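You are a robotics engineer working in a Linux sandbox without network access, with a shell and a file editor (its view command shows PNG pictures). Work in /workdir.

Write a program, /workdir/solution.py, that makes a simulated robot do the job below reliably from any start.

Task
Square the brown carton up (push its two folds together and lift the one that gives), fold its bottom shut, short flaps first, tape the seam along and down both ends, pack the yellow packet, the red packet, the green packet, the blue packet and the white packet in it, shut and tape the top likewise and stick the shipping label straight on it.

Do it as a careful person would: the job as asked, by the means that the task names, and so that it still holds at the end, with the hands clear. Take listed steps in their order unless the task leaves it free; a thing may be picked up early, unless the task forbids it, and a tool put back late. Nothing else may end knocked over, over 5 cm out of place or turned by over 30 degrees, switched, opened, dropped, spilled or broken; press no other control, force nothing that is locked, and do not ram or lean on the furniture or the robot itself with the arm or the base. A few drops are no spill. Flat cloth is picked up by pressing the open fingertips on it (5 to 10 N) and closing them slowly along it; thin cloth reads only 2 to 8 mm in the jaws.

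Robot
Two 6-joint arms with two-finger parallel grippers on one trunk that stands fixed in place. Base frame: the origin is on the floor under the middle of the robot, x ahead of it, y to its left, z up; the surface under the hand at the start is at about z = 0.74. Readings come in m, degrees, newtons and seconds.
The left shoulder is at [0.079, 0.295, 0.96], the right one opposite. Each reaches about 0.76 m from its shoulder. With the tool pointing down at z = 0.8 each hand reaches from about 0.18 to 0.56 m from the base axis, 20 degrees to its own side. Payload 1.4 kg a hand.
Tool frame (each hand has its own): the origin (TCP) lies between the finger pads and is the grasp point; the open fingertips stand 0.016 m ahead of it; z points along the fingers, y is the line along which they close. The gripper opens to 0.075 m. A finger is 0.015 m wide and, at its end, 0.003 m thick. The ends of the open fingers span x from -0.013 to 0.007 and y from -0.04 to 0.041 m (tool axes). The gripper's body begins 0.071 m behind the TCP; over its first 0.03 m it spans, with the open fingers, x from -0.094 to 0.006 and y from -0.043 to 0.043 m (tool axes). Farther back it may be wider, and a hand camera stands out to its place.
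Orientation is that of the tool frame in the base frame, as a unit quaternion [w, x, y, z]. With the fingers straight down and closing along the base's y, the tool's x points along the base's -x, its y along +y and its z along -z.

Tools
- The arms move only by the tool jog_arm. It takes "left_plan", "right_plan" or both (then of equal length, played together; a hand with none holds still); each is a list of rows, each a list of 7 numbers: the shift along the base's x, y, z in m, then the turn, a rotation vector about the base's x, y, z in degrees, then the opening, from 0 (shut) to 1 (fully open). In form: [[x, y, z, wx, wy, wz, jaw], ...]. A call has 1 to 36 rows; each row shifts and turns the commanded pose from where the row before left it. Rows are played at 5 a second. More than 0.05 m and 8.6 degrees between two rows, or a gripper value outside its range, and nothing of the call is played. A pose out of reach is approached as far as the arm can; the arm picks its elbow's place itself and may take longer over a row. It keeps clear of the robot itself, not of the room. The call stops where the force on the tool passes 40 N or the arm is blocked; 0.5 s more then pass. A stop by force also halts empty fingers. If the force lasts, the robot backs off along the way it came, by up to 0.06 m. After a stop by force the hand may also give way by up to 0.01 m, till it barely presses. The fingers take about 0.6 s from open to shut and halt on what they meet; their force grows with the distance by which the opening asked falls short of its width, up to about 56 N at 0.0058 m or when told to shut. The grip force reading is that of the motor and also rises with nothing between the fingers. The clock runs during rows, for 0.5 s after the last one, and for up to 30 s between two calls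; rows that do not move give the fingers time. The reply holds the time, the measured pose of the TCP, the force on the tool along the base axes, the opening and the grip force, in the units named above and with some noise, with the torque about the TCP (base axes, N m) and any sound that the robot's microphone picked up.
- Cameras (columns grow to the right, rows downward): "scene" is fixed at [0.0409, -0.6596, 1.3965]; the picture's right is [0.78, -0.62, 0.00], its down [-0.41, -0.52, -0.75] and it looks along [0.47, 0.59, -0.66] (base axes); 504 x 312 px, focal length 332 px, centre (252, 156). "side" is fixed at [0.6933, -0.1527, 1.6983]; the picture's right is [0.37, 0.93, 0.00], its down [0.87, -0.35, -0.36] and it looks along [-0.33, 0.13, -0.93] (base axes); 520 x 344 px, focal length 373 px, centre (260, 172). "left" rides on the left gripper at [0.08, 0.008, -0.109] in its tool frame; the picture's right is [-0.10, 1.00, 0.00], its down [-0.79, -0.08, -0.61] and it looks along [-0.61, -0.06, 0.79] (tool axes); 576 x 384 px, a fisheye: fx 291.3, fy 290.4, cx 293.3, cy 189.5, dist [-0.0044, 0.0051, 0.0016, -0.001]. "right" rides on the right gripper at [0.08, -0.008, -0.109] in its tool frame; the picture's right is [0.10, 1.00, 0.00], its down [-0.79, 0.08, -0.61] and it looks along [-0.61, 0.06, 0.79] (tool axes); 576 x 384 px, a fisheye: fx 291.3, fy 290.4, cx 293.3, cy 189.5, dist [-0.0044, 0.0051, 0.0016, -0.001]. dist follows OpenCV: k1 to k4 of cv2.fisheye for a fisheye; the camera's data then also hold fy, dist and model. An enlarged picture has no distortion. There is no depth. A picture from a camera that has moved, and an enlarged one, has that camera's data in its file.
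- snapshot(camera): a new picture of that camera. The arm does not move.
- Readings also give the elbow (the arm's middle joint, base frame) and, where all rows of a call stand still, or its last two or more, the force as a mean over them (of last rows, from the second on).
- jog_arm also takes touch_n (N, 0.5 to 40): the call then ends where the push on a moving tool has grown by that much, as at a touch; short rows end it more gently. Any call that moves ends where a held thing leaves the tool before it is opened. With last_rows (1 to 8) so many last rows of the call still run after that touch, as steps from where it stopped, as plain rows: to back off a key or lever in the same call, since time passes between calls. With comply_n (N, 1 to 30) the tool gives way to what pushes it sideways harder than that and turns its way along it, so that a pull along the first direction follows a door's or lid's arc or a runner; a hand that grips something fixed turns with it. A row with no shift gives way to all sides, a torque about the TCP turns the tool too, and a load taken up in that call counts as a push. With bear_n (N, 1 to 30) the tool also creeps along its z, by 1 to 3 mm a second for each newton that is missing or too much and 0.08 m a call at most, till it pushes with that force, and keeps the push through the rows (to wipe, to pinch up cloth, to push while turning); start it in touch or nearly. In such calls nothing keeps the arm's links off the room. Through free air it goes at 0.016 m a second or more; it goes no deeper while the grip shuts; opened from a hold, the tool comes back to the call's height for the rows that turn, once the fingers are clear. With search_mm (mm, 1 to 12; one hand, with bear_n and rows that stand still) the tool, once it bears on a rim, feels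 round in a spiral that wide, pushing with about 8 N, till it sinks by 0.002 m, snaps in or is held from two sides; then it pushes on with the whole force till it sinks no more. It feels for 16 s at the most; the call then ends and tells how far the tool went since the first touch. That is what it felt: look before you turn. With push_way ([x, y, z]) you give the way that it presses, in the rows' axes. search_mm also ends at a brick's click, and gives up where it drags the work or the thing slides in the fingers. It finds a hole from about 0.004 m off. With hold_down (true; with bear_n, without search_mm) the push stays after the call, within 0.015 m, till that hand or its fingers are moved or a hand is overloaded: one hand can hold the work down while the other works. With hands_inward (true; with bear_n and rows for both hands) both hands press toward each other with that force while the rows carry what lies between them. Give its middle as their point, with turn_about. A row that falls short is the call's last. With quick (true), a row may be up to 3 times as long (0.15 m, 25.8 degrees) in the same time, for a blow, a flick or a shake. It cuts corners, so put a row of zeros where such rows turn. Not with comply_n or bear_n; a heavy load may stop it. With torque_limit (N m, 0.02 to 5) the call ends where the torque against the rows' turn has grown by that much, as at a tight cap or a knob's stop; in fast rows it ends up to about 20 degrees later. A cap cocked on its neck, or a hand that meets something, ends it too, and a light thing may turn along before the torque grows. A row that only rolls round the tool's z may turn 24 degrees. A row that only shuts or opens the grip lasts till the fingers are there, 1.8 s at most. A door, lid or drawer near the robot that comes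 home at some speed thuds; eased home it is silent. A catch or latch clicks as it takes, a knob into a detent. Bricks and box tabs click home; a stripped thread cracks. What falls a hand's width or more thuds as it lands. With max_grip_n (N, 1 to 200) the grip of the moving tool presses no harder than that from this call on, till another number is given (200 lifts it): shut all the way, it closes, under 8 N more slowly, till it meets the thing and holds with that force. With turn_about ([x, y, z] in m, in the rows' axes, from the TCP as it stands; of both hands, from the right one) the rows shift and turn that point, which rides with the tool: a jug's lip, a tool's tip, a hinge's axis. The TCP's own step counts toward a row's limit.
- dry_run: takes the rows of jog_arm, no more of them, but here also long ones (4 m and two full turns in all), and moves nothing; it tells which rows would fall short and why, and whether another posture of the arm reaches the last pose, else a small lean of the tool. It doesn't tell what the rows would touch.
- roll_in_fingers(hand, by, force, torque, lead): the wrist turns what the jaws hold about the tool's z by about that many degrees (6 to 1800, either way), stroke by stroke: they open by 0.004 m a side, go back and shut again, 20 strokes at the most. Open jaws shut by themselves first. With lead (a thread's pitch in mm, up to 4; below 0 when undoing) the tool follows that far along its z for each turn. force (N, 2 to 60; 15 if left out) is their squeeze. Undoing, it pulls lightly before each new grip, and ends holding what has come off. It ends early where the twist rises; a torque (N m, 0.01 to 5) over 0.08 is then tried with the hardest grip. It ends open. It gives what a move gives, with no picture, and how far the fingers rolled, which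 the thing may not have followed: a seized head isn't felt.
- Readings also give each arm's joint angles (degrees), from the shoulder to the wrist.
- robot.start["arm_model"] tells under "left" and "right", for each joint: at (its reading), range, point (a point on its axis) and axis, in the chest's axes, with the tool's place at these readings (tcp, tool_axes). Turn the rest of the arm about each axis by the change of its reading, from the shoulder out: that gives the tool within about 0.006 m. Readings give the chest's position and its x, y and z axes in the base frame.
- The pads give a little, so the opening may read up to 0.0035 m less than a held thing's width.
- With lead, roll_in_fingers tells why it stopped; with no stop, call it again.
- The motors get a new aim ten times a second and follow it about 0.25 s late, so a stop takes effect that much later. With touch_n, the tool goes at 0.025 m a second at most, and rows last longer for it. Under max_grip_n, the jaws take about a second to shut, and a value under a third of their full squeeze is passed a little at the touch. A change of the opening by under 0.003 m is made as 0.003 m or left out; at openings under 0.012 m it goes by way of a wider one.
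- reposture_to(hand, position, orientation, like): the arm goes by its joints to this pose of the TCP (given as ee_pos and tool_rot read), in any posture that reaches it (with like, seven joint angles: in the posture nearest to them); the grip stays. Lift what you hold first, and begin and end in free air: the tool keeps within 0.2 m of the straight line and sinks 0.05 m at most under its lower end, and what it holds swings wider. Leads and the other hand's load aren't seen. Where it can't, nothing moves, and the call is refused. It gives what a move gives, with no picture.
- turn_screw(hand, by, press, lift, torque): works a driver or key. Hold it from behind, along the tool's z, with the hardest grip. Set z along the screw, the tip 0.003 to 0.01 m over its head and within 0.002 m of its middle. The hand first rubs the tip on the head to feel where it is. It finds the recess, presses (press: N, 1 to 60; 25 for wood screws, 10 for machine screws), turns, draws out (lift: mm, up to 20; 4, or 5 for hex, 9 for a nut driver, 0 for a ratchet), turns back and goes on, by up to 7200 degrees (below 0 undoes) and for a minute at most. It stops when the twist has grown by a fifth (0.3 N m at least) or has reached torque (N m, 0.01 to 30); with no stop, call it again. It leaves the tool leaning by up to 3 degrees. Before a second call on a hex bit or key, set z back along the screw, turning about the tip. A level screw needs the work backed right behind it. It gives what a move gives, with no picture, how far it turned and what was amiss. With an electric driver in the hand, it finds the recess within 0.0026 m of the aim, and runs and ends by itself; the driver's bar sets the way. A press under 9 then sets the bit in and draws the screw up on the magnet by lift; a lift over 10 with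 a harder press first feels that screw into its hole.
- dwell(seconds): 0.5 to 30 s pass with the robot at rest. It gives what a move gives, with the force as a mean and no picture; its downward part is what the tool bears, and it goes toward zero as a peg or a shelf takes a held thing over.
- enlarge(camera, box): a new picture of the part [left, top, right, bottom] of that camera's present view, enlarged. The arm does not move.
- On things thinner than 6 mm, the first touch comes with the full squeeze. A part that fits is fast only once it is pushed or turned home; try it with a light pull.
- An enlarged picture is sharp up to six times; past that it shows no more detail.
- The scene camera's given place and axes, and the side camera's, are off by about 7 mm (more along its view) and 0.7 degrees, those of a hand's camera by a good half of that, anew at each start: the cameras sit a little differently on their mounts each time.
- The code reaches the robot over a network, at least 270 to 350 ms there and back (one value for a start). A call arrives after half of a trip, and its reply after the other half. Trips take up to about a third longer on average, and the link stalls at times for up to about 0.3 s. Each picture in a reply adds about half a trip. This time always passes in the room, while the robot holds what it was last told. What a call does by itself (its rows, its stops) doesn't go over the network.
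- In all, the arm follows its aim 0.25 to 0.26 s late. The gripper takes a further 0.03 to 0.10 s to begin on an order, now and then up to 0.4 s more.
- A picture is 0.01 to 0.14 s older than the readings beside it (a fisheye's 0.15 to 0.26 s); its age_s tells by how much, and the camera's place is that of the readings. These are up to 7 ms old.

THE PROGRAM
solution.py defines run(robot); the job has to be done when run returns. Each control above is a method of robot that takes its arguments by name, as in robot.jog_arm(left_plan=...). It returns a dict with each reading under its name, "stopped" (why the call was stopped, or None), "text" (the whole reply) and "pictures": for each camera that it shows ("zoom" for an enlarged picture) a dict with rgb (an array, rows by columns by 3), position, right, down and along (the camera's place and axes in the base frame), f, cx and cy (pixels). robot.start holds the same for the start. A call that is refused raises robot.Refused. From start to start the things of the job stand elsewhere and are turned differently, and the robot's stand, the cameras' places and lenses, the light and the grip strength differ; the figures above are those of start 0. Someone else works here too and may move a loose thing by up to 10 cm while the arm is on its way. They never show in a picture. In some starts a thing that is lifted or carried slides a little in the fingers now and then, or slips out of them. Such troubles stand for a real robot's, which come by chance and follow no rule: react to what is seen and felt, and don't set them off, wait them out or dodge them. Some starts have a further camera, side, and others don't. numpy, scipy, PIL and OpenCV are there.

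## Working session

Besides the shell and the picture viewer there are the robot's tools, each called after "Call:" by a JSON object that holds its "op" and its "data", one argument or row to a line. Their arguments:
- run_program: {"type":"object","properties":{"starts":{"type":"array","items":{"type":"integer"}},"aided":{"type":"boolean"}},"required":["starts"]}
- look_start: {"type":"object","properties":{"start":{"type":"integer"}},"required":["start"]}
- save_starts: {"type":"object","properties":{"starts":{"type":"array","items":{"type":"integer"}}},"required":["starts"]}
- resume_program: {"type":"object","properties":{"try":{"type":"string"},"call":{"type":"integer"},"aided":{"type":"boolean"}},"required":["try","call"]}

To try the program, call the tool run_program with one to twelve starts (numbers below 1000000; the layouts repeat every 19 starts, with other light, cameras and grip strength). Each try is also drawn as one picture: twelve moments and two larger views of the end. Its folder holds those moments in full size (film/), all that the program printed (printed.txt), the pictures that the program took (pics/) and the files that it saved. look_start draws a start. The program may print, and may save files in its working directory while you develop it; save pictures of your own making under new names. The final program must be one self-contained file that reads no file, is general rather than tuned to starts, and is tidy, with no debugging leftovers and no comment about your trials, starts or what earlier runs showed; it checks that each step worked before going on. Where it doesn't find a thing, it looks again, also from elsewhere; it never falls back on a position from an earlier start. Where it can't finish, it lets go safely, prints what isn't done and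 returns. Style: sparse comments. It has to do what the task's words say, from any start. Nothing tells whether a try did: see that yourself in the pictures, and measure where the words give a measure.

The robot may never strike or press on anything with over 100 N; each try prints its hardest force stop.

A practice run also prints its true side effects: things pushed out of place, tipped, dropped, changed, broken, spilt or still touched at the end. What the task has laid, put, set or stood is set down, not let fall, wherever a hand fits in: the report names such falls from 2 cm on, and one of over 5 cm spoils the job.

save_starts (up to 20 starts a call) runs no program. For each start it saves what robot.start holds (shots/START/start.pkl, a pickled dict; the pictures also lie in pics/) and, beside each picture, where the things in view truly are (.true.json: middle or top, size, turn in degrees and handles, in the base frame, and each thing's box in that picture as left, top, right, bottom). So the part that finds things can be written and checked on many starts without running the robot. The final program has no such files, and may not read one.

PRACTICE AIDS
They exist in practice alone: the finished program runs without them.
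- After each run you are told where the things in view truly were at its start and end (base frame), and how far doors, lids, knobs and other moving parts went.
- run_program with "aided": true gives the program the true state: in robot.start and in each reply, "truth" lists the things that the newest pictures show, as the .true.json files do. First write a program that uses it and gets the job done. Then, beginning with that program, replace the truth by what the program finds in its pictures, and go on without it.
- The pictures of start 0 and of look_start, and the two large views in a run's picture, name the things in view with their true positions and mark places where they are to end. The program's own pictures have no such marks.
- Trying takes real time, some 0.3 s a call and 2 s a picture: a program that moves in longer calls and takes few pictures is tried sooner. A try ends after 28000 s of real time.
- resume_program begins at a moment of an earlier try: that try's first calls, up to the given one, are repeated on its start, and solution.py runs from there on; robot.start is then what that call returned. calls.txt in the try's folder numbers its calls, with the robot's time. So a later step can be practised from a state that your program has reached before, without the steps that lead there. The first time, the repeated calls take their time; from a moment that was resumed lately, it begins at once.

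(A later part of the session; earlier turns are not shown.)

```bash
cd /workdir; cat src/things.py
```

```text
from carton import *

# ---------------------------------------------------------------- packets

SLOTS = {  # along and across the carton, roll; the pitch of the tool and where it holds the packet
    'yellow': (0.06, 0.031, 12, 20, 0.024), 'red': (0.06, -0.031, -7, 20, 0.024),
    'green': (-0.042, 0.031, 12, -3, -0.024), 'blue': (-0.042, -0.031, -5, -3, -0.024), 'white': (0.005, 0, 0, 2, 0)}


def approach(T):
    return np.stack([T, hover(T, 0.03)], -3)


def packet_grasp(size, flip=0, pitch=0, along=0.0, deep=0.009, side=0, twist=0):
    return placed(0, 0, 0, flip + twist) @ pose((along, 0, size[2] / 2 - deep), tool(-Z - X * tan(pitch) - Y * tan(side), X))


def packet_load(size, grasp):
    radius = size.min() / 2
    middles = grid(*[np.linspace(radius - s / 2, s / 2 - radius, math.ceil(s / radius) - 1) for s in size])
    return Load(np.pad(apply(inv(grasp), middles), ((0, 0), (0, 1)), constant_values=radius), 0.8, inv(grasp)[:3, 3])


class PacketWork:
    def __init__(self, rig, room):
        self.rig, self.room = rig, room
        self.held = None

    def grasps(self, h, colour, awkward=True):
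        """Ways in which this hand can take the packet, the best first: (as it is approached, as it is then held)."""
        size, n = self.room.size[colour], 3 + 2 * awkward
        ways = grid((0, 180), (0, 15, -15, 30, -30, 42, 48, 54)[:n + 3], size[0] * vec(0, 0.25, 0.125)[:2 + awkward],
                    (0.012, 0.009, 0.004), (0, 6, -6, 12, -12)[:n], (0, 12, -12, 21, -21)[:n])
        G = np.array([packet_grasp(size, *way) for way in ways])
        ease = self.rig.ease(h, approach(self.room.where[colour] @ G), floor=TABLE)
        bite = size[2] / 2 - apply(G, FINGERTIP)[:, 2] - size[1] / 2 * np.abs(G[:, 2, 1])
        cost = np.abs(ways) @ (0, 0.08, 100, 0, 0.4, 0.4) - np.minimum(ease, 9) - 700 * np.minimum(bite, 0.022)
        return [(G[k], packet_grasp(size, *ways[k, :4])) for k in np.argsort(cost) if ease[k] > 6.5 - n and bite[k] > 0.007]

    def gripped(self, h, colour):
        return -0.007 < self.rig.opening(h) - self.room.size[colour][1] < 0.018

    def free_places(self, colour, region, z=TABLE):
        """Poses on the table at which the packet keeps clear of everything."""
        room, size = self.room, self.room.size[colour]
        x, y, yaw = grid(np.arange(room.edge + 0.04, 0.62, 0.025), np.arange(-0.3, room.wood + 0.11, 0.025), range(0, 360, 20)).T
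        places = placed(x, y, z + size[2] / 2, yaw)[region(x, y)]
        rim = apply(places, traced(rectangle(-0.5, 0.5, -0.5, 0.5, 0), 3) * size)
        boxes = self.rig.boxes([colour] + ['carton'] * (z > TABLE))
        clear = np.min([box.distance(rim).min(-1) for box in boxes], 0)
        return places[(clear > 0.022) & (rim[..., 0].min(-1) > room.edge + 0.005)]

    def pick(self, h, colour, grasp, held):
        rig, room = self.rig, self.room
        before = room.where[colour]
        rig.park(OTHER[h])
        rig.travel(h, hover(before @ grasp), STROKE)
        if not room.check(h, colour):
            require(shift_between(before, room.where[colour]) < 0.02, f'the {colour} packet has moved')
            rig.travel(h, hover(before @ grasp))
        now = room.where[colour]
        G = now @ placed(0, 0, 0, 180 * (now[:3, 0] @ before[:3, 0] < 0)) @ grasp
        rig.move(h, [hover(G, 0.035), G], step=0.015, hold=1)
        rig.grip(h, 0, 13, hold=6)
        if not self.gripped(h, colour):
            room.missing.add(colour)
            raise Trouble(f'the {colour} packet is not in the fingers')
        self.held, rig.load[h] = (h, colour, held), packet_load(room.size[colour], held)
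        del rig.things[colour]
        rig.move(h, rig.arm[h].nearest(hover(G, 0.05), keep=2), step=0.02)

    def set_down(self, place):
        rig, (h, colour, held) = self.rig, self.held
        D = shifted(place @ held, Z * 0.001)
        rig.travel(h, hover(D, 0.05))
        rig.move(h, [hover(D, 0.025), D], step=0.012, hold=1)
        rig.grip(h, 0.072)
        self.held, rig.load[h] = None, Load()
        self.room.put(colour, place)
        rig.move(h, rig.arm[h].nearest(hover(D, 0.06), keep=2))

    def free_hand(self):
        """Sets down the packet that is held, or notes that it has been lost."""
        rig, (h, colour, held) = self.rig, self.held
        place = rig.tool(h) @ inv(held)
        if self.gripped(h, colour):
            places = self.free_places(colour, lambda x, y: y > -0.1)
            free = self.best_place(h, colour, held, places, norm(places[:, :2, 3] - place[:2, 3]))
            require(free is not None, f'there is no place to set the {colour} packet down')
            self.set_down(free)
        else:
            self.held, rig.load[h] = None, Load()
            self.room.lose(colour, place[:3, 3])

    def best_place(self, h, colour, held, places, cost):
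        ease = self.rig.ease(h, approach(places @ held), 0.072, [colour], floor=TABLE) if len(places) else np.zeros(0)
        return places[np.argmin(np.where(ease > 5, cost - 0.003 * np.minimum(ease, 15), 9))] if (ease > 5).any() else None

    def move(self, h, colour, places, cost, awkward=True):
        """Takes the packet to the cheapest of these places; False if this hand can't."""
        for grasp, held in self.grasps(h, colour, awkward)[:12]:
            place = self.best_place(h, colour, held, places, cost)
            if place is not None:
                self.pick(h, colour, grasp, held)
                self.set_down(place)
                return True
        return False

    def fetch(self, colour):
        """The right hand lays a packet from beyond the flat carton on it, for the left."""
        room, flat = self.room, self.room.carton.at(TABLE)
        if room.carton.shear < 80 or room.where[colour][0, 3] < room.carton.x + 0.1:
            return False
        places = self.free_places(colour, lambda x, y: (np.abs(apply(inv(flat), np.c_[x, y, 0 * x])[:, :2]) < (0.15, 0.08)).all(1), TABLE + 0.012)
        return self.move('right', colour, places, norm(places[:, :2, 3] - (0.3, 0.1)))

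    def draw_in(self, colour):
        """Drags a packet that is too far off to be taken."""
        top = apply(self.room.where[colour], Z * self.room.size[colour][2] / 2)
        ways = {h: (self.rig.arm[h].base - top) * (1, 1, 0) for h in HANDS}
        h = min(HANDS, key=lambda h: norm(ways[h]))
        require(norm(ways[h]) > 0.55, f'the {colour} packet cannot be moved')
        self.room.drag(h, colour, top, 0.06 * unit(ways[h]))

    def clear_away(self, in_the_way):
        """Moves packets to the left, out of the way and into the left hand's reach."""
        room = self.room
        for _ in range(12):
            stray = [c for c in COLOURS if in_the_way(room.where[c], room.size[c]) or not self.grasps('left', c, False)]
            if not stray:
                return
            for colour in stray:
                places = self.free_places(colour, lambda x, y: y > -0.05)
                places = places[~in_the_way(places, room.size[colour] + 0.02)]
                xy = places[:, :2, 3]
                cost = norm(xy - room.where[colour][:2, 3]) - 0.5 * xy[:, 1] + np.maximum(xy - (0.5, room.wood + 0.05), 0) @ (1, 3)
                if self.move('left', colour, places, cost, False) or self.fetch(colour) or self.move('left', colour, places, cost):
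                    break
            else:
                self.draw_in(max(stray, key=lambda c: room.where[c][0, 3]))
        raise Trouble('the packets cannot be cleared away')

    def slot(self, colour):
        """Where the packet goes in the carton, and how the right hand has to hold it for that."""
        (a, w, roll, pitch, along), size = SLOTS[colour], self.room.size[colour]
        below = max(self.room.size[c][2] for c in COLOURS[:4]) if colour == 'white' else 0
        z = FLOOR + below + (size[2] + size[1] * abs(sin(roll))) / 2
        return self.room.carton.at(z) @ pose((a, w, 0), rot(X, roll) @ rot(Z, 180)), (pitch, along * size[0] / PACKET[0], 0.008)

    def pack(self, colour):
        rig, room = self.rig, self.room
        style = self.slot(colour)[1]
        if room.carton.covers(room.where[colour][:3, 3]):
            del rig.things[colour]
            return

        def handy(places):
            G = np.array([packet_grasp(room.size[colour], flip, *style) for flip in (0, 180)])
            return G, rig.ease('right', approach(places[..., None, :, :] @ G), 0.07, [colour], floor=TABLE)

        if handy(room.where[colour])[1].max() < 2.5:
            places = self.free_places(colour, lambda x, y: y < 0.2)
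            ease = handy(places)[1].max(-1)
            places, ease = places[ease > 7], ease[ease > 7]
            if not self.move('left', colour, places, 0.3 * norm(places[:, :2, 3] - room.where[colour][:2, 3]) - 0.005 * np.minimum(ease, 20)):
                self.make_room(colour)
        G, ease = handy(room.where[colour])
        self.pick('right', colour, G[ease.argmax()], G[ease.argmax()])
        place = self.slot(colour)[0]
        D = place @ packet_grasp(room.size[colour], 0, *style)
        entry = shifted(D, -room.carton.at(0)[:3, 1] * SLOTS[colour][1] / 2)
        way = [rig.arm['right'].nearest(shifted(entry, Z * (z - entry[2, 3])), 0 * Z, 6) for z in (0.975, 0.91, max(0.85, D[2, 3] + 0.05))]
        way += [shifted(D, Z * 0.035)]
        rig.travel('right', way[0])
        rig.move('right', way[1:], step=0.02)
        rig.move('right', shifted(D, Z * 0.002), step=0.01, hold=1)
        require(self.gripped('right', colour), f'the {colour} packet has slipped')
        rig.grip('right', room.size[colour][1] + 0.008)
        self.held, rig.load['right'] = None, Load()
        room.lose(colour, place[:3, 3])
        rig.move('right', way[::-1], step=0.025)
        require(coloured(room.eyes.take('right'), colour, place, room.size[colour]) > 0.25, f'the {colour} packet is not seen in the carton')
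        room.missing.discard(colour)
        del rig.things[colour]

    def make_room(self, colour):
        """Moves the packet that lies nearest to where the hands meet to the far left."""
        room = self.room
        others = sorted((c for c in COLOURS if c != colour and c in self.rig.things), key=lambda c: norm(room.where[c][:2, 3] - (0.33, 0.03)))
        for other in others:
            places = self.free_places(other, lambda x, y: (y > 0.18) | (x > 0.5))
            if self.move('left', other, places, norm(places[:, :2, 3] - room.where[other][:2, 3])):
                break
        raise Trouble(f'there was no place to hand the {colour} packet over')


# ---------------------------------------------------------------- tape

def gun_grasp(tilt, along, height, camera):
    return pose((along, -0.017, height), tool(vec(sin(tilt), 0, -cos(tilt)), camera))


TURNING, TAPING = gun_grasp(30, -0.052, -0.004, -X), gun_grasp(10, -0.042, -0.007, X)
GUN_GRASPS = (TURNING, TAPING, gun_grasp(45, -0.052, -0.004, -X), gun_grasp(30, -0.045, -0.005, X),
              gun_grasp(-17, -0.06, -0.002, X), gun_grasp(-12, -0.055, -0.004, -X))
STROKES = {  # the roller along the seam and above the rim, the gun's lean, the forces on the end wall and on the top
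    'ready': [(0.18, 0.035, -3)],
    'right end': [(0.165, -0.052, -3), (0.14, -0.052, -3), *[(0.136, z, -3, 6.5) for z in (-0.052, -0.052, -0.01, -0.01)],
                  (0.137, -0.01, -3), (0.139, 0.016, -3)],
    'right half': [(0.118, 0.018, -2), (0.116, 0.013, 0, 0, 7), (0.116, 0.013, 0, 0, 7), (-0.01, 0.013, 0, 1, 7)],
    'left half': [*[(-0.01 - 0.1 * s, 0.013, 48 * s, 1, 7) for s in np.linspace(0, 1, 13)], (-0.125, 0.012, 48, 1, 3), (-0.142, 0.008, 48)],
    'corner': [(-0.146, -0.013, 48)] * 2,
    'wide corner': [(-0.154, -0.005, 48), (-0.154, -0.018, 48), (-0.154, -0.018, 48)],
    'left end': [(-0.136, z, 48, -5.5) for z in (-0.013, -0.013, -0.059, -0.059)],
    'cut': [(-0.136, -0.057, lean, -5) for lean in (42, 36, 30, 24, 24)] + [(-0.15, -0.055, 30), (-0.17, -0.04, 30)],
    'away': [(-0.17, 0.04, 30), (-0.05, 0.06, 15), (0.1, 0.06, 0)]}
GUN_BALLS = np.array([(*p, 0.03) for p in [*circle(ROLL, 0.028, 6), (0.115, -0.03, 0), (0.128, -0.04, 0), (-0.085, -0.017, 0), (-0.13, -0.017, 0)]])


def gun_load(grasp):
    return Load(carried(inv(grasp), GUN_BALLS), 4.7, apply(inv(grasp), 0.02 * X))


class TapeWork:
    def __init__(self, rig, room):
        self.rig, self.room = rig, room
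        self.home = self.rest = self.grasp = None
        self.misses = 0

    def take(self, grasp):
        rig, room = self.rig, self.room
        before = room.where['gun']
        rig.travel('right', shifted(before @ grasp, Z * 0.1), 0.055)
        if not room.check('right', 'gun'):
            require(self.reach(room.where['gun'], grasp) > 1, 'the tape gun has moved')
            rig.travel('right', shifted(room.where['gun'] @ grasp, Z * 0.08), 0.055)
        G = room.where['gun'] @ grasp
        rig.move('right', shifted(G, Z * 0.045), 0.055)
        rig.move('right', G, step=0.01, hold=1)
        rig.settle('right', G)
        width = rig.grip('right', 0, 200, hold=4)
        require(0.015 < width < 0.03, 'the tape gun is not in the fingers')
        self.home = room.where['gun'] if self.home is None else self.home
        self.grasp, rig.load['right'] = grasp, gun_load(grasp)
        del rig.things['gun']
        if grasp is TAPING:
            self.grasp = pose(grasp[:3, 3], rotv(Y * logr((inv(room.where['gun']) @ rig.tool('right') @ inv(grasp))[:3, :3])) @ grasp[:3, :3])
            self.sight(lambda v: pose(Z * v / 1000))
        rig.move('right', shifted(G, Z * 0.025), step=0.01)

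    def put(self, T):
        rig, G = self.rig, T @ self.grasp
        if norm((G - rig.tool('right'))[:3, 3]) > 0.13:
            rig.travel('right', shifted(G, Z * 0.06))
        rig.move('right', shifted(G, Z * 0.025), step=0.015, turn=5)
        rig.move('right', G, step=0.008, hold=1)
        self.grasp, rig.load['right'] = None, Load()
        rig.move('right', G, hold=1)
        rig.grip('right', 0.055)
        self.room.put('gun', T)
        rig.move('right', rig.arm['right'].nearest(shifted(G, Z * 0.09), keep=2))

    def lift(self):
        """Raises the gun till the roller is well above the carton."""
        rig = self.rig
        height = apply(rig.tool('right') @ inv(self.grasp), ROLLER)[2] - self.room.carton.rim()[2, 3]
        if self.room.carton.near > 80 and -0.08 < height < 0.045:
            rig.move('right', rig.arm['right'].nearest(shifted(rig.tool('right'), Z * (0.05 - height))), step=0.015)

    def free_hand(self):
        """Lays the gun down, or notes that it has been lost."""
        rig = self.rig
        if 0.015 < rig.opening('right') < 0.03:
            self.put(self.rest)
        else:
            self.room.lose('gun', (rig.tool('right') @ inv(self.grasp))[:3, 3])
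            self.grasp, rig.load['right'] = None, Load()

    def reach(self, T, grasp):
        return self.rig.ease('right', [shifted(T @ grasp, Z * up) for up in (0, 0.06)], 0.055, ['gun'])

    def bring(self, target):
        """Lays the gun at the target, in several goes if the wrist can't turn so far in one."""
        for _ in range(6):
            gun = self.room.where['gun']
            if norm((gun - target)[:2, 3]) < 0.012 and angle(gun, target) < 6:
                return
            if norm((gun - target)[:2, 3]) > 0.06 and max(self.reach(gun, grasp) for grasp in GUN_GRASPS) < 2:
                way = apply(target, ROLL) - apply(gun, ROLL)
                self.room.drag('right', 'gun', apply(gun, ROLL + Z * 0.027), way * min(1, 0.14 / norm(way)))
                continue
            ways = [(grasp, blend(gun, target, s)) for s in (1, 0.7, 0.4) for grasp in GUN_GRASPS]
            grasp, T = first_that_fits(ways, lambda way: min(self.reach(gun, way[0]), self.reach(way[1], way[0])), 4, 'move the tape gun')
            self.take(grasp)
            self.put(T)
        raise Trouble('the tape gun cannot be brought to its place')

    def turn_ready(self, keep_off):
        """Turns the gun on the table so that it can be taken for taping, and clear of these spheres."""
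        rig, room, gun = self.rig, self.room, self.room.where['gun']
        steps = grid((0, 0.03, -0.03, 0.06, -0.06, 0.1, -0.1), (0, -0.015, -0.03, -0.045, 0.03, 0.06, -0.09), range(-20, 90, 5))
        steps = steps[np.argsort(np.abs(steps) @ (600, 1000, 1))]
        places = [shifted(about(apply(gun, ROLL), Z, turn) @ gun, (dx, dy, 0)) for dx, dy, turn in steps]

        def ease(T):
            roll = apply(T, ROLL)
            if roll[1] < room.right_edge + 0.04 or roll[0] < room.edge + 0.08 or self.reach(T, TAPING) < 1:
                return -1
            return min(self.reach(T, TURNING), self.reach(T, TAPING), 1000 * box_gap(keep_off, room.parts('gun', T)) + 2,
                       1000 * box_gap(carried(T, GUN_BALLS), rig.boxes(['gun'])) + 4)

        self.rest = first_that_fits(places, ease, 9, 'lay the tape gun ready')
        self.bring(self.rest)

    def turn_back(self):
        self.bring(self.home)

    def sight(self, motion=None):
        """Allows for where the gun sits in the fingers: along its handle, and drooping or else moved as given."""
        gun, pivot = self.rig.tool('right') @ inv(self.grasp), self.grasp[:3, 3]

        def slid(v):
            return (motion(v[0]) if motion else about(pivot, Y, v[0])) @ pose(X * v[1])

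        v, quality = fit([self.room.eyes.take('right', False)], lambda v: moved(HUB_SHAPE, gun @ slid(v)), (0, 0), (3, 0.006))
        require(quality > GOOD, 'the tape gun is not in the fingers as it should be')
        self.grasp = inv(slid(v)) @ self.grasp
        require(angle(self.grasp, TAPING) < 12, 'the tape gun has slid in the fingers')

    def roller(self, carton, a, z, lean, push=0, press=0, aside=0):
        """The gun with its roller's middle at a, z; push is toward the carton's left end."""
        R, rim = rot(-Y, lean) @ np.column_stack([-Z, X, -Y]), carton.rim()
        G = rim @ pose(vec(a, aside - 0.001 * push, z) - R @ ROLLER, R)
        return Press(G @ (TAPING if self.grasp is None else self.grasp), rim[:3, :3] @ vec(-push, 0, -press), apply(G, ROLLER))

    def steady(self, carton, z=0.0, force=0):
        T = carton.rim() @ tip(vec(-0.036, 0.065, z), tool(-Z + level(-70) * tan(27), level(-70)))
        return Press(T, -Z * force)

    def ease(self, carton):
        path = [self.roller(carton, *row) for row in sum(STROKES.values(), [])[::2]]
        return min(self.rig.ease('right', path, 0.022, ['carton', 'gun', *COLOURS], gun_load(TAPING).balls),
                   self.rig.ease('left', [self.steady(carton)], 0, ['carton']))

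    def stroke(self, name, aside=0):
        """Plays a stroke and gives what was heard."""
        self.rig.heard.clear()
        step = {'right end': 0.005, 'left end': 0.005, 'away': 0.02, 'ready': 0.015}.get(name, 0.008)
        self.rig.move('right', [self.roller(self.room.carton, *row, aside=aside) for row in STROKES[name]], step=step, turn=4)
        return ' '.join(self.rig.heard)

    def tape(self):
        """Up the right end, along the seam and down the left end. The tape is heard to rip off the roll as it is laid."""
        rig, room, carton = self.rig, self.room, self.room.carton
        self.take(TAPING)
        ready = self.roller(carton, *STROKES['ready'][0]).T
        rig.travel('right', ready)
        rig.weigh('right', ready)
        for aside in (0, -0.009, 0.009):
            self.sight()
            if self.stroke('right end', aside).count('rip') > 1 and 'rip' in self.stroke('right half', aside):
                break
            self.lift()
            self.stroke('ready')
        else:
            raise Trouble('the tape does not take')
        rig.move('left', backed(rig.tool('left'), 0.04))
        rig.travel('left', self.steady(carton, 0.035).T, 0)
        rig.move('left', [self.steady(carton), self.steady(carton, 0, 10)], step=0.012, turn=3)
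        self.sight()
        self.stroke('left half', aside)
        self.stroke('corner', aside)
        if apply(inv(carton.rim()) @ rig.tool('right') @ inv(self.grasp), ROLLER)[2] > -0.006:
            self.stroke('wide corner', aside)
        aside += (0.003, 0.008, -0.004)[self.misses % 3]
        tail, cut = self.stroke('left end', aside), self.stroke('cut', aside)
        taken = tail.count('rip') > 1 and 'snap' in tail + cut
        self.misses += not taken
        self.stroke('away')
        rig.move('left', [self.steady(carton), backed(self.steady(carton).T, 0.05)], step=0.02)
        self.put(self.rest)
        require(taken, 'the tape does not take on the left end')
        room.see_carton()
        require(room.on_top('tape', carton.rim()[2, 3], 0.004) > 0.9, 'the tape does not cover the seam')


# ---------------------------------------------------------------- label

def label_grasp(y, z, pitch, twist):
    return pose((0, y, z), rot(X, -pitch) @ rot(Z, twist) @ tool(Y, -X))


def label_place(carton, across):
    return carton.rim() @ placed(0, across, 0, -90)


def laying(place, twist):
    return [place @ label_grasp(y, z, 25, twist) for y, z in ((-0.041, 0.09), (-0.044, 0.045), (-0.048, 0.02), (-0.083, 0.024), (-0.13, 0.07))]


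def peeling(label, pitch, twist):
    return [label @ label_grasp(y, z, pitch, twist) for y, z in
            ((-0.11, 0.01), (-0.082, 0), (-0.052, 0), (-0.056, 0.015), (-0.06, 0.04), (-0.06, 0.09))]


class LabelWork:
    def __init__(self, rig, room):
        self.rig, self.room = rig, room
        self.across = None

    def find(self):
        room = self.room
        if not room.again('label', room.look(['left'] * 2, room.parts('label', room.where['label'])[1].corners(), ignore=['label'])):
            room.hunt('label')

    def best_way(self, carton):
        """How easily the label gets on to a carton that stands there, and the way: pitch, twist, side of the seam."""
        rig, arm, ways = self.rig, self.rig.arm['left'], grid((14, 20, 26), (0, 15, -15, 30, -30), (-0.044, 0.044))
        peel = np.array([peeling(self.room.where['label'], pitch, twist) for pitch, twist, _ in ways])
        lay = np.array([laying(label_place(carton, across), twist) for _, twist, across in ways])
        ease = np.min([rig.ease('left', peel, 0.024, ['label', 'carton'], floor=TABLE), rig.ease('left', lay, 0.014, ['carton']),
                       1000 * box_gap(arm.balls(arm.ik(peel)[0], hand_balls(0.024)), carton.boxes()).min(-1)], 0)
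        best = np.argmax(np.minimum(ease, 8) - np.abs(ways) @ (0.02, 0.02, 0))
        return ease[best], ways[best]

    def dab(self, place, points):
        rig = self.rig
        for x, y in points:
            T = rig.arm['right'].nearest(tip(apply(place, (x, y, 0)), self.room.carton.rim()[:3, :3] @ leaning(-15)), keep=8)
            if norm((rig.tool('right') - T)[:3, 3]) > 0.1:
                rig.travel('right', shifted(T, Z * 0.04), 0)
            rig.move('right', [shifted(rig.tool('right'), Z * 0.015), shifted(T, Z * 0.015)], 0, step=0.02)
            rig.move('right', [T, Press(T, -Z * 7)], step=0.008, hold=1)

    def lay(self):
        """The left hand peels the label off and holds it over the carton while the right tacks it down."""
        rig, room = self.rig, self.room
        pitch, twist, self.across = self.best_way(room.carton)[1]
        place = label_place(room.carton, self.across)
        peel, lay = peeling(room.where['label'], pitch, twist), laying(place, twist)
        rig.park('right')
        rig.travel('left', peel[0], 0.026)
        rig.move('left', peel[1:3], step=0.008, hold=1)
        rig.grip('left', 0, 20, hold=6)
        rig.move('left', peel[3:], step=0.008)
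        rig.load['left'] = Load(carried(inv(label_grasp(-0.052, 0, 0, twist)),
                                        np.array([(x, y, z, 0.02) for x in (-0.02, 0.02) for y, z in ((0, -0.008), (0.035, -0.022))])))
        rig.travel('left', lay[0])
        rig.load['left'] = Load()
        rig.move('left', lay[1:3], step=0.008, hold=1)
        self.dab(place, [(0, 0.04), (0, 0)])
        rig.grip('left', 0.014, hold=4)
        rig.move('left', lay[3], step=0.005, hold=1)
        rig.move('left', lay[4], step=0.02)
        rig.move('right', shifted(rig.tool('right'), Z * 0.04))

    def on_carton(self):
        """Where the label lies on the carton, or None."""
        if self.across is None:
            return None
        place = label_place(self.room.see_carton(), self.across)
        v, quality = fit(self.room.views, lambda v: moved(LABEL_SHAPE[:1], place @ placed(v[0], v[1], 0, v[2])), (0, 0, 0), (0.01, 0.01, 5))
        return place @ placed(v[0], v[1], 0, v[2]) if quality > GOOD else None

    def press_on(self, place):
        self.rig.park('left')
        self.dab(place, [(0, -0.04), (0.026, -0.044), (0.026, 0), (0.026, 0.044), (-0.026, 0.044), (-0.026, 0), (-0.026, -0.044)])
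        self.rig.move('right', shifted(self.rig.tool('right'), Z * 0.04))
        askew = angle(place, label_place(self.room.carton, 0))
        if askew > 8:
            print(f'The label lies {askew:.0f} degrees askew.')
```

```bash
cd /workdir; cat src/carton.py
```

```text
from room import *

# ---------------------------------------------------------------- working the carton
# In the carton's frame x runs along the seam to the right, y away from the robot.

def first_that_fits(options, ease, enough, what):
    """The first option with enough ease, else the easiest one."""
    tried = []
    for option in options:
        tried.append((ease(option), option))
        if tried[-1][0] >= enough:
            return option
    best, option = max(tried, key=lambda t: t[0], default=(-1, None))
    require(best > 1, f'there is no room to {what}')
    return option


def leaning(tilt, lean=0, camera=-Y):
    """Fingers down, tilted toward +x and leaned toward +y."""
    return rot(X, lean) @ tool(-Z + X * tan(tilt), camera)


class Squaring:
    """One hand's poses at its fold of the lying carton; s runs from the left fold toward the right one."""

    def __init__(self, h, carton, across, lean):
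        self.frame = carton.at(TABLE) @ pose((-0.1325 - 0.0855 * sin(carton.shear), across, 0))
        self.left, self.lean, self.opened = h == 'left', lean, 90 - carton.shear
        self.slide = 0.012 + 0.085 * sin(max(carton.shear, 0)) ** 2

    def pose(self, s, z, tilt):
        lean = self.lean * (min(1, (80 - tilt) / 60) if self.lean > 0 else max(0, tilt - 20) / 46)
        return self.frame @ tip(vec(s, 0, z), rot(Y, -tilt) @ leaning(0, lean))

    def beside(self, z):
        if self.left:
            return self.pose(0, z, 25)
        return self.pose(0.268 + 0.17 * cos(self.opened), z + max(0.17 * sin(self.opened) - 0.012, 0), 10 * (self.opened < 20))

    def pushing(self, up, force):
        """Both fingers lean left, to meet the lower wall at the left fold and the upper one at the right: else the carton locks."""
        if self.left:
            return Press(self.pose(0, 0, 25), self.frame[:3, 0] * 0.8 * force - Z * 4)
        return Press(self.pose(0.243 + 0.17 * cos(up), 0.001 + 0.168 * sin(up), np.interp(up, (20, 60), (10, 0))), -self.frame[:3, 0] * force)

    def bending(self, up, force=0, out=0.0):
        s, inward = np.interp(up, (60, 85), (0.008, self.slide)), self.frame[:3, :3] @ vec(1, 0, 0.3)
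        if self.left:
            return Press(self.pose(s, 0.025, np.interp(up, (60, 85, 130), (30, 50, 66))), inward * force)
        foot, length = s + 0.247 + (0.007 - 0.025 * cos(up)) / sin(up), np.interp(up, (60, 90), (0.165, 0.145))
        return Press(self.pose(foot + length * cos(up) + out, length * sin(up), 0), -inward * force)

    def leaving(self):
        if self.left:
            return [self.bending(125).T, self.bending(110).T, self.pose(self.slide - 0.045, 0.06, 50)]
        return [self.bending(100).T, self.bending(85, 0, 0.02).T, shifted(self.bending(85, 0, 0.09).T, Z * 0.03)]

    def path(self):
        work = [self.pushing(up, 0) for up in (0, 30, 60) if up > self.opened - 8] + [self.bending(up) for up in (60, 85, 100, 120, 135)]
        return [self.beside(0.07), self.beside(0), *(press.T for press in work), *self.leaving()]


def raising(carton, spot):
    """The left hand's way in to the upper flap of the lying carton, and from there till it stands on the spot."""
    start, end = apply(carton.at(TABLE), Y * carton.deep), apply(spot.at(TABLE), -Y * HALF_SHORT)
    hinge = vec(0, -carton.deep - HALF_HIGH, 0.175)
    hold = hinge + (-0.045, -0.068, 0)
    pinch = pose(hold, tool(level(30), level(120)))

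    def tipped(up):
        """An open tube that is drawn to the left by its far wall, while on one edge, loses its lean toward lying flat."""
        k, aside = min(up / 75, 1), 0 if carton.floored else np.interp(up, (30, 70, 75, 85), (0, 0.032, 0.032, 0))
        return placed(*(start + k * (end - start) + aside * level(spot.yaw)), carton.yaw + k * k * (spot.yaw - carton.yaw)) @ pose(R=rot(X, -up))

    entry = tipped(0) @ about(hold, X, -12) @ pinch
    lift = [tipped(up) @ about(hinge, X, up / 6 - 15) @ pinch for up in range(0, 91, 5)]
    return [backed(entry, 0.09), entry], lift


def clasp(carton, h, style, out=0.0, up=0.0):
    """A hand at an end wall: the left with shut fingers, the right with two points."""
    frame = carton.at(TABLE + up + (carton.deep + 0.004 if carton.standing else 0.08))
    if h == 'left':
        return frame @ tip(-X * (0.124 + out), leaning(35 - style[0], style[1], level(-90 - style[2])))
    R = leaning(style[0] - 8, style[1] / 2, -X)
    return frame @ pose(X * (0.121 + out) - R @ vec(0.006, 0, 0.016), R)


def flipping(carton, h):
    """Presses of one pad on an end wall: the way in, and the lift and swing over the far flap."""
    s, frame = SIDE[h], carton.at(0)

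    def pad(point, lean, out=0.0, force=0.0):
        R, spot = leaning(-30 * s, lean), point + s * X * (HALF_LONG + out)
        T = pose(spot - 0.014 * R[:, 2] - 0.0375 * s * np.sign(R[0, 1]) * R[:, 1], R)
        return Press(frame @ T, frame[:3, :3] @ vec(-s, 0, 0.1) * force, apply(frame, spot))

    y = -0.069 - 0.004 * s
    low, high = vec(0, y, TABLE + 0.144), vec(0, y, TABLE + 0.226)
    swing = [vec(0, y + 0.212 * sin(a), TABLE + 0.002 + 0.212 * cos(a)) for a in np.linspace(5, 43, 9)]
    return ([pad(low + (0, -0.02, 0.05), 45, 0.035), pad(low, 45, 0.02), pad(low, 45, 0.004)],
            [pad(low + k * (high - low), 45 - 20 * k, 0, 5.5) for k in np.linspace(0, 1, 11)] + [pad(p, 25, 0, 5.5) for p in swing])


def corner(carton, side, up, back=0.0):
    """The left hand at the left corner of the near (-1) or far (1) flap."""
    hinge = vec(0, side * 0.0865, -0.002)
    R = leaning(62 if side < 0 else 46, 0, -X)
    return backed(carton.rim() @ about(hinge, X, side * up) @ pose(hinge + (-0.097, 0, 0.062), R), back)


def between(a, b, s):
    return replace(a, x=a.x + s * (b.x - a.x), y=a.y + s * (b.y - a.y), yaw=a.yaw + s * (b.yaw - a.yaw))


def apart(a, b):
    return math.hypot(a.x - b.x, a.y - b.y) + 0.002 * abs(a.yaw - b.yaw)


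def outline_of(carton):
    return np.vstack(carton.shape()[0][1])


class CartonWork:
    def __init__(self, rig, room):
        self.rig, self.room = rig, room

    def squaring(self, h, carton, ignore=()):
        """How easily this hand squares the carton, and the way that suits it."""
        best = -1, None
        for lean, across in itertools.product((0, 8, -8, 15, -15, 22, 30), (0.03, 0.005, -0.02)):
            way = Squaring(h, carton, across, lean)
            best = max(best, (self.rig.ease(h, way.path(), 0, ('carton', *ignore)), way), key=lambda tried: tried[0])
            if best[0] >= 8:
                break
        return best

    def squaring_ease(self, carton, ignore=()):
        """The carton rises as it opens, so it must not reach under the robot's shelf; once open it must be in the left hand's reach."""
        off_shelf = 1000 * (outline_of(carton)[:, 0].min() - 0.155)
        opened = Carton(*apply(carton.at(0), X * 0.045)[:2], carton.yaw)
        reach = self.rig.arm['left'].ik(np.array([clasp(opened, 'left', (0, lean, 25)) for lean in (0, 12, 24)]))[1].max()
        ease = min(off_shelf, reach)
        return min(ease, *(1.4 * self.squaring(h, carton, ignore)[0] for h in HANDS)) if ease > 0 else -1

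    def fingertips(self):
        """From the left fingertip to the right one: along the carton and up."""
        left, right = (apply(self.rig.tool(h), FINGERTIP) for h in HANDS)
        return ((right - left) @ self.room.carton.at(0)[:3, :3])[::2]

    def push_open(self, ways):
        """Pushes the folds together and lifts the right one as it gives."""
        rig, opened = self.rig, ways[0].opened
        rig.move_both([[way.beside(-0.003) for way in ways]], step=0.004, hold=1)
        require(apply(rig.tool('left'), FINGERTIP)[2] < TABLE + 0.005, 'a fingertip came down on the carton')

        def push(*stages, **options):
            rig.move_both([[way.pushing(*stage) for way in ways] for stage in stages], **options)

        for force in (13, 17, 21) if opened < 8 else (8,):
            push((opened - 3, 0), (opened - 3, 5), (opened + 6, 6), (opened + 6, force), step=0.005, hold=2)
            push(*zip(np.linspace(opened + 9, 62, 9), np.linspace(force - 2, 4, 9)), step=0.008, hold=1)
            if norm(self.fingertips()) < 0.375:
                return
            push((30, 8), (10, 7), (1, 7), step=0.012)
        raise Trouble('the carton does not give')

    def bend_over(self, ways, start):
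        """Card springs back, so the walls are pushed well past square."""
        rig, ups = self.rig, [up for up in (60, 70, 85, 100, 110, 120, 135) if up > start - 10]
        rig.move_both([[way.bending(up, 3 + up / 60) for way in ways] for up in ups], step=0.01, hold=1)
        for force in (7, 9, 11):
            if self.fingertips().sum() > 0.257:
                rig.move_both([[way.bending(135, force) for way in ways]], step=0.006, hold=1)

    def square(self):
        rig, room = self.rig, self.room
        for turn in range(5):
            front = room.carton.at(0) @ pose(-X * 0.0855 * sin(room.carton.shear))
            room.guesses = [replace(room.carton, shear=shear, **dict(zip('xy', apply(front, X * 0.0855 * sin(shear)))))
                            for shear in (room.carton.shear, FLAT_SHEAR, 70, 45, 20, 0)]
            carton = room.see_carton(HANDS, ['shear'])
            if carton.shear < 5 + 2 * turn:
                return
            if carton.shear > 80:
                carton = self.place_for(self.squaring_ease, carton, (carton.yaw, -80, -90), 'square it')
            ways = [self.squaring(h, carton)[1] for h in HANDS]
            require(all(ways), 'there is no room to square the carton')
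            rig.travel_both([way.beside(0.07) for way in ways], (0, 0))
            rig.move_both([[way.beside(0.012) for way in ways]], step=0.015)
            if ways[0].opened < 55:
                self.push_open(ways)
            self.bend_over(ways, ways[0].opened)
            rig.move_both([[way.bending(up, 1) for way in ways] for up in (120, 100, 85)], step=0.014)
            self.bend_over(ways, 95)
            rig.move_both(list(zip(*(way.leaving() for way in ways))), step=0.012)
            x, y, _ = apply(ways[0].frame, X * (ways[0].slide + 0.14) - Y * 0.03)
            room.put_carton(replace(carton, x=x, y=y, shear=0))
        raise Trouble('the carton does not stay square')

    def room_round(self, carton, ignore=()):
        """Ease for the room that the carton has from things and from the table's edge."""
        points = outline_of(carton)
        return 500 * min(carton.x - self.room.edge - 0.06, *(box.distance(points).min() for box in self.rig.boxes(('carton', *ignore))))

    def clasping(self, h, course):
        styles = [(tilt, lean, twist) for twist in (0, 25, 50) for lean in (0, 12, 24) for tilt in (0, 8, 16, 24)]
        return first_that_fits(styles, lambda style: self.rig.ease(
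            h, [clasp(course[0], h, style, 0.034, 0.05)] + [clasp(c, h, style) for c in course], STROKE * (h == 'right'), ['carton']),
            6, 'slide the carton')

    def drag(self, course):
        """Two fingertips on the flat carton take it along."""
        rig = self.rig

        def finger(h, carton, a, w, z=0.0):
            return rig.arm[h].nearest(carton.at(TABLE + 0.008 + z) @ tip(vec(SIDE[h] * a, w, 0), leaning(-20 * SIDE[h])), keep=8)

        def ease(h, spot):
            return rig.ease(h, [finger(h, carton, *spot, z) for carton in (course[0], course[-1]) for z in (0, 0.05)], 0, ['carton'])

        spots = {h: first_that_fits(grid((0.11, 0.16, 0.06), (0.03, 0, 0.07)), lambda spot: ease(h, spot), 7, 'drag the carton') for h in HANDS}

        def both(carton, z=0.0, force=0):
            return [Press(finger(h, carton, *spots[h], z), -Z * force) for h in HANDS]

        rig.travel_both([press.T for press in both(course[0], 0.05)], (0, 0))
        rig.move_both([both(course[0], 0.012), both(course[0], 0, 7)], step=0.008, hold=1)
        self.room.put_carton(course[-1])
        rig.move_both([both(carton, 0, 7) for carton in course], step=0.01, hold=1)
        rig.move_both([both(course[-1], 0.005), both(course[-1], 0.05)], step=0.015)

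    def slide(self, course):
        rig, carton, target = self.rig, course[0], course[-1]
        style = {h: self.clasping(h, course) for h in HANDS}

        def both(c, *more):
            return [clasp(c, h, style[h], *more) for h in HANDS]

        rig.travel_both(both(carton, 0.034, 0.05), (0, STROKE))
        rig.move_both([both(carton, 0.029), both(carton, 0.014)])
        rig.move_both([both(carton)], step=0.008)
        self.room.put_carton(target)
        rig.move_both([both(c) for c in course], step=0.015, hold=1)
        rig.move_both([both(target, 0.029), both(target, 0.034, 0.04)], step=0.02)

    def best_place(self, ease, wish, yaws, what, ignore=()):
        """A place with ample ease(carton), as near to the wish as can be, or the present one if none is much better."""
        carton = self.room.carton
        places = [replace(carton, x=x, y=y, yaw=yaw) for x, y, yaw in grid(np.arange(0.33, 0.5, 0.015), np.arange(-0.28, -0.09, 0.02), yaws)]
        places.sort(key=lambda c: apart(c, wish))

        def worth(place):
            if place is carton:
                return 2 * ease(carton) - 1
            room = self.room_round(place, ignore)
            return min(room, ease(place)) if room > 1 else -1

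        return first_that_fits([carton] + places[:300], worth, 10, what)

    def place_for(self, ease, wish, yaws, what):
        """Slides the carton to the best place, if need be."""
        for turn in range(4):
            carton = self.room.carton
            target = carton if ease(carton) > max(5 - 2 * turn, 1) else self.best_place(ease, wish, yaws, what)
            if target is carton:
                return carton
            (self.drag if carton.shear > 80 else self.slide)([between(carton, target, s) for s in np.linspace(0, 1, 12)])
            self.room.see_carton()
        raise Trouble(f'the carton is in no place to {what}')

    def stand_up(self, spot):
        rig, room = self.rig, self.room

        def ease(carton):
            if apart(carton, replace(spot, yaw=carton.yaw)) > 0.14:
                return -1
            entry, lift = raising(carton, spot)
            arms = [rig.arm[h].balls(rig.arm[h].ik(T)[0]) for h, T in zip(HANDS, (entry[0], PARK['right']))]
            return min(rig.ease('left', entry + lift[::3], 0.04, ['carton']), 1000 * gap(*arms) - 28)

        for _ in range(4):
            if room.carton.standing:
                return
            carton = self.place_for(ease, room.carton, range(-100, -49, 10), 'stand it up')
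            entry, lift = raising(carton, spot)
            rig.park('right')
            rig.travel('left', entry[0], 0.042)
            rig.move('left', entry[1], step=0.015)
            room.guesses = [replace(carton, x=spot.x, y=spot.y, yaw=spot.yaw, standing=True)]
            room.guesses += [between(carton, spot, s) for s in (0, 0.5, 1)]
            if rig.grip('left', 0, 25, hold=6) > 0.0012:
                rig.move('left', lift, step=0.015, hold=1)
                room.put_carton(room.guesses[0])
            rig.grip('left', 0.034, hold=4)
            T = rig.tool('left')
            rig.move('left', rig.arm['left'].nearest(shifted(backed(T, 0.04), Z * 0.05 * room.carton.standing)), step=0.012)
            room.see_carton(HANDS, ['shear'] * (not carton.floored))
        raise Trouble('the carton does not stand')

    def squeeze(self, along):
        """How far the carton keeps the two hands from where they are sent."""
        return sum(SIDE[h] * (self.rig.read(h) - self.rig.sent[h])[:3, 3] @ along for h in HANDS)

    def swing_over(self, carton):
        """Lifts the carton by its near corners, so that it swings round, and lays it down; True if it stayed in the hands."""
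        rig, along = self.rig, carton.at(0)[:3, 0]
        way_in, swing = (list(zip(*part)) for part in zip(*(flipping(carton, h) for h in HANDS)))
        rig.travel_both([press.T for press in way_in[0]], (STROKE, STROKE))
        rig.move_both(way_in[1:], step=0.012)
        for first, last in ((0, 1), (1, 7), (7, 11), (11, 15), (15, 20)):
            rig.move_both(swing[first:last], step=0.012 if first else 0.006, turn=4, hold=1)
            held = self.squeeze(along) > 0.016
            if not held:
                break
        rig.move_both([[shifted(press.T, SIDE[h] * along * out + Z * up) for h, press in zip(HANDS, swing[last - 1])]
                       for out, up in ((0.004, 0), (0.025, 0.005), (0.035, 0.06 * (last > 15)))], step=0.012)
        return held

    def flip(self, wish):
        """Lays the carton over, away from the robot, so that its open end faces the robot."""
        rig, room = self.rig, self.room

        def laid(carton, beyond=0.08):
            x, y, _ = apply(carton.at(0), Y * beyond)
            return Carton(x, y, carton.yaw, floored=True)

        def ease(carton):
            if abs(carton.yaw + 78) > 16:
                return -1
            return min(self.room_round(laid(carton)) + 2, *(rig.ease(h, sum(flipping(carton, h), [])[::2], STROKE, ['carton']) for h in HANDS))

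        for _ in range(4):
            if room.carton.floored:
                return
            carton = self.place_for(ease, wish, (-70, -75, -80), 'turn it over')
            room.guesses = [laid(carton, beyond) for beyond in (0, -0.09, -0.045, 0.04, 0.08)] + [carton]
            if self.swing_over(carton):
                room.guesses = [laid(carton)]
            rig.things['carton'] = [box for guess in room.guesses for box in guess.boxes()]
            room.see_carton()
        raise Trouble('the carton does not turn over')

    def finger(self, h, a, w, z, tilt, lean, camera=-X):
        T = self.room.carton.rim() @ tip(vec(a, w, z - 0.002), leaning(tilt, lean, camera))
        return self.rig.arm[h].nearest(T, keep=7)

    def corner(self, *where):
        return corner(self.room.carton, *where)

    def ease(self, carton):
        return self.rig.ease('left', [corner(carton, *where) for where in ((-1, 0), (-1, 60, 0.055), (-1, 75), (1, 74))], 0.04, ['carton'])

    def fold_ends(self):
        """Both hands push the short flaps well past level. If one flap holds out, the carton slides."""
        rig, carton = self.rig, self.room.carton

        def at(h, a, z, tilt):
            return self.finger(h, SIDE[h] * a, -0.025, z, -SIDE[h] * tilt, 15 * (h == 'right'), -Y)

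        def both(*where):
            return [at(h, *where) for h in HANDS]

        def bending(h, up):
            force = carton.rim()[:3, :3] @ vec(-SIDE[h] * cos(up), 0, -sin(up)) * up / 28
            return Press(at(h, 0.126 - 0.056 * sin(up), 0.056 * cos(up), 30 - up / 8), force)

        rig.travel_both(both(0.165, 0.07, 25), (0, 0))
        rig.move_both([both(0.143, 0.063, 30), *([bending(h, up) for h in HANDS] for up in np.linspace(0, 118, 9))], step=0.01)
        rig.move_both([both(0.075, 0.03, 20), both(0.09, 0.11, 25)], step=0.02)
        self.room.put_carton(replace(carton, ends=60, shear=0))
        slid = apply(inv(carton.at(0)), self.room.see_carton().at(0)[:3, 3])[0]
        require(abs(slid) < 0.02, 'the carton slid away from the fingers')

    def pinch_corner(self, side, up):
        rig = self.rig
        rig.move('left', [self.corner(side, up, 0.02), self.corner(side, up)], step=0.015)
        require(rig.grip('left', 0, 15, hold=5) > 0.0012, 'the fingers missed the flap')

    def holder(self, a, w, z, tilt=35, lean=25):
        return self.finger('right', a, w, z, -tilt, lean)

    def folds_to(self, *ups):
        """Takes the near flap along; False if it jams."""
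        self.rig.move('left', [self.corner(-1, up) for up in ups], turn=5, hold=1)
        return self.rig.tool('left')[2, 3] - self.corner(-1, ups[-1])[2, 3] < 0.011

    def fold_near(self):
        """The left hand folds the near flap; it jams on a short flap that the right hand isn't keeping down."""
        rig, start, holder = self.rig, self.room.carton.near, self.holder
        rig.travel_both((self.corner(-1, start, 0.07), holder(0.03, 0, 0.12, 25, 30)), (0.042, 0))
        rig.move('right', [holder(-0.07, 0.03, 0.11, 30, 30), holder(-0.07, 0.04, 0.04), holder(-0.062, 0.04, 0.015),
                           holder(-0.06, 0.04, -0.012)], step=0.015)
        self.pinch_corner(-1, start)
        require(self.folds_to(*np.linspace(start, 43, 4)), 'the near flap jams')
        rig.move('right', holder(-0.04, 0.046, 0.014, 27, 14), step=0.015)
        for a, *slant in ((0.06, 2, 8), (-0.052, 25, 12)):
            rig.move('right', [holder(a, 0.04, z, *slant) for z in (0.03, -0.012)], step=0.02)
            jammed = not self.folds_to(60, 75)
            if jammed:
                rig.move('left', self.corner(-1, 60), turn=5)
            rig.move('right', holder(a, 0.04, 0.045, *slant))
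            if not jammed:
                break
        else:
            raise Trouble('the near flap jams')
        rig.move('right', [holder(0.075, -0.035, 0.055, 15, 20), holder(0.075, -0.035, 0.024, 15, 20)], step=0.02)
        rig.move('left', self.corner(-1, 66), 0.036, hold=2)
        rig.move('left', self.corner(-1, 60, 0.055))

    def press_near(self):
        rig, flat = self.rig, self.holder(0.075, -0.036, 0.004, 15, 20)
        rig.move('right', [flat, Press(flat, -Z * 8)], step=0.01, hold=1)
        self.room.put_carton(replace(self.room.carton, near=90, ends=90))
        require(self.height('right') < 0.012, 'the near flap does not go down')

    def fold_far(self):
        rig, start = self.rig, self.room.carton.far
        rig.travel('left', self.corner(1, start, 0.07), 0.042)
        self.pinch_corner(1, start)
        rig.move('left', [self.corner(1, up) for up in (*np.linspace(start, 74, 6), 58, 41)], turn=5)
        rig.grip('left', 0.042)
        rig.move('left', self.corner(1, 41, 0.06))
        self.room.put_carton(replace(self.room.carton, far=38))

    def height(self, h, point=FINGERTIP):
        return apply(inv(self.room.carton.rim()) @ self.rig.tool(h), point)[..., 2]

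    def hold_flaps(self):
        """One open finger of the left hand takes the far flap down, the other takes over the near one."""
        rig, room, jaw = self.rig, self.room, 0.055
        arc = [self.finger('left', -0.085, 0.087 - jaw / 2 - 0.06 * sin(up), 0.005 + 0.06 * cos(up), 28, 0) for up in (20, 35, 50, 70, 90)]
        rig.travel('left', shifted(arc[0], Z * 0.03), jaw)
        rig.move('left', arc + [Press(arc[-1], -Z * 16)], step=0.01, hold=1)
        room.put_carton(replace(room.carton, far=90))
        rig.move('right', [self.holder(0.085, -0.036, 0.03, 15, 20), self.holder(0.1, -0.03, 0.07, 15, 20)])
        require(self.height('left', FINGERTIP + np.outer((-1, 1), Y * jaw / 2)).max() < 0.011, 'the flaps are not flat under the fingers')

    def fold_flaps(self):
        """Ends with the left hand keeping the flaps shut."""
        rig, room = self.rig, self.room
        if room.carton.near < 20:
            self.fold_ends()
        if room.carton.far < 20 and room.carton.near < 46:
            self.fold_near()
        else:
            arc = [self.holder(0.075, 0.055 * sin(up) - 0.0865, 0.055 * cos(up), 15, 20) for up in (10, 30, 50, 70)]
            rig.travel('right', shifted(arc[0], Z * 0.04), 0)
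            rig.move('right', arc, step=0.012)
        self.press_near()
        room.see_carton(['left'])
        if room.carton.far < 30:
            self.fold_far()
        self.hold_flaps()
        room.see_carton(['right', 'right'])
```

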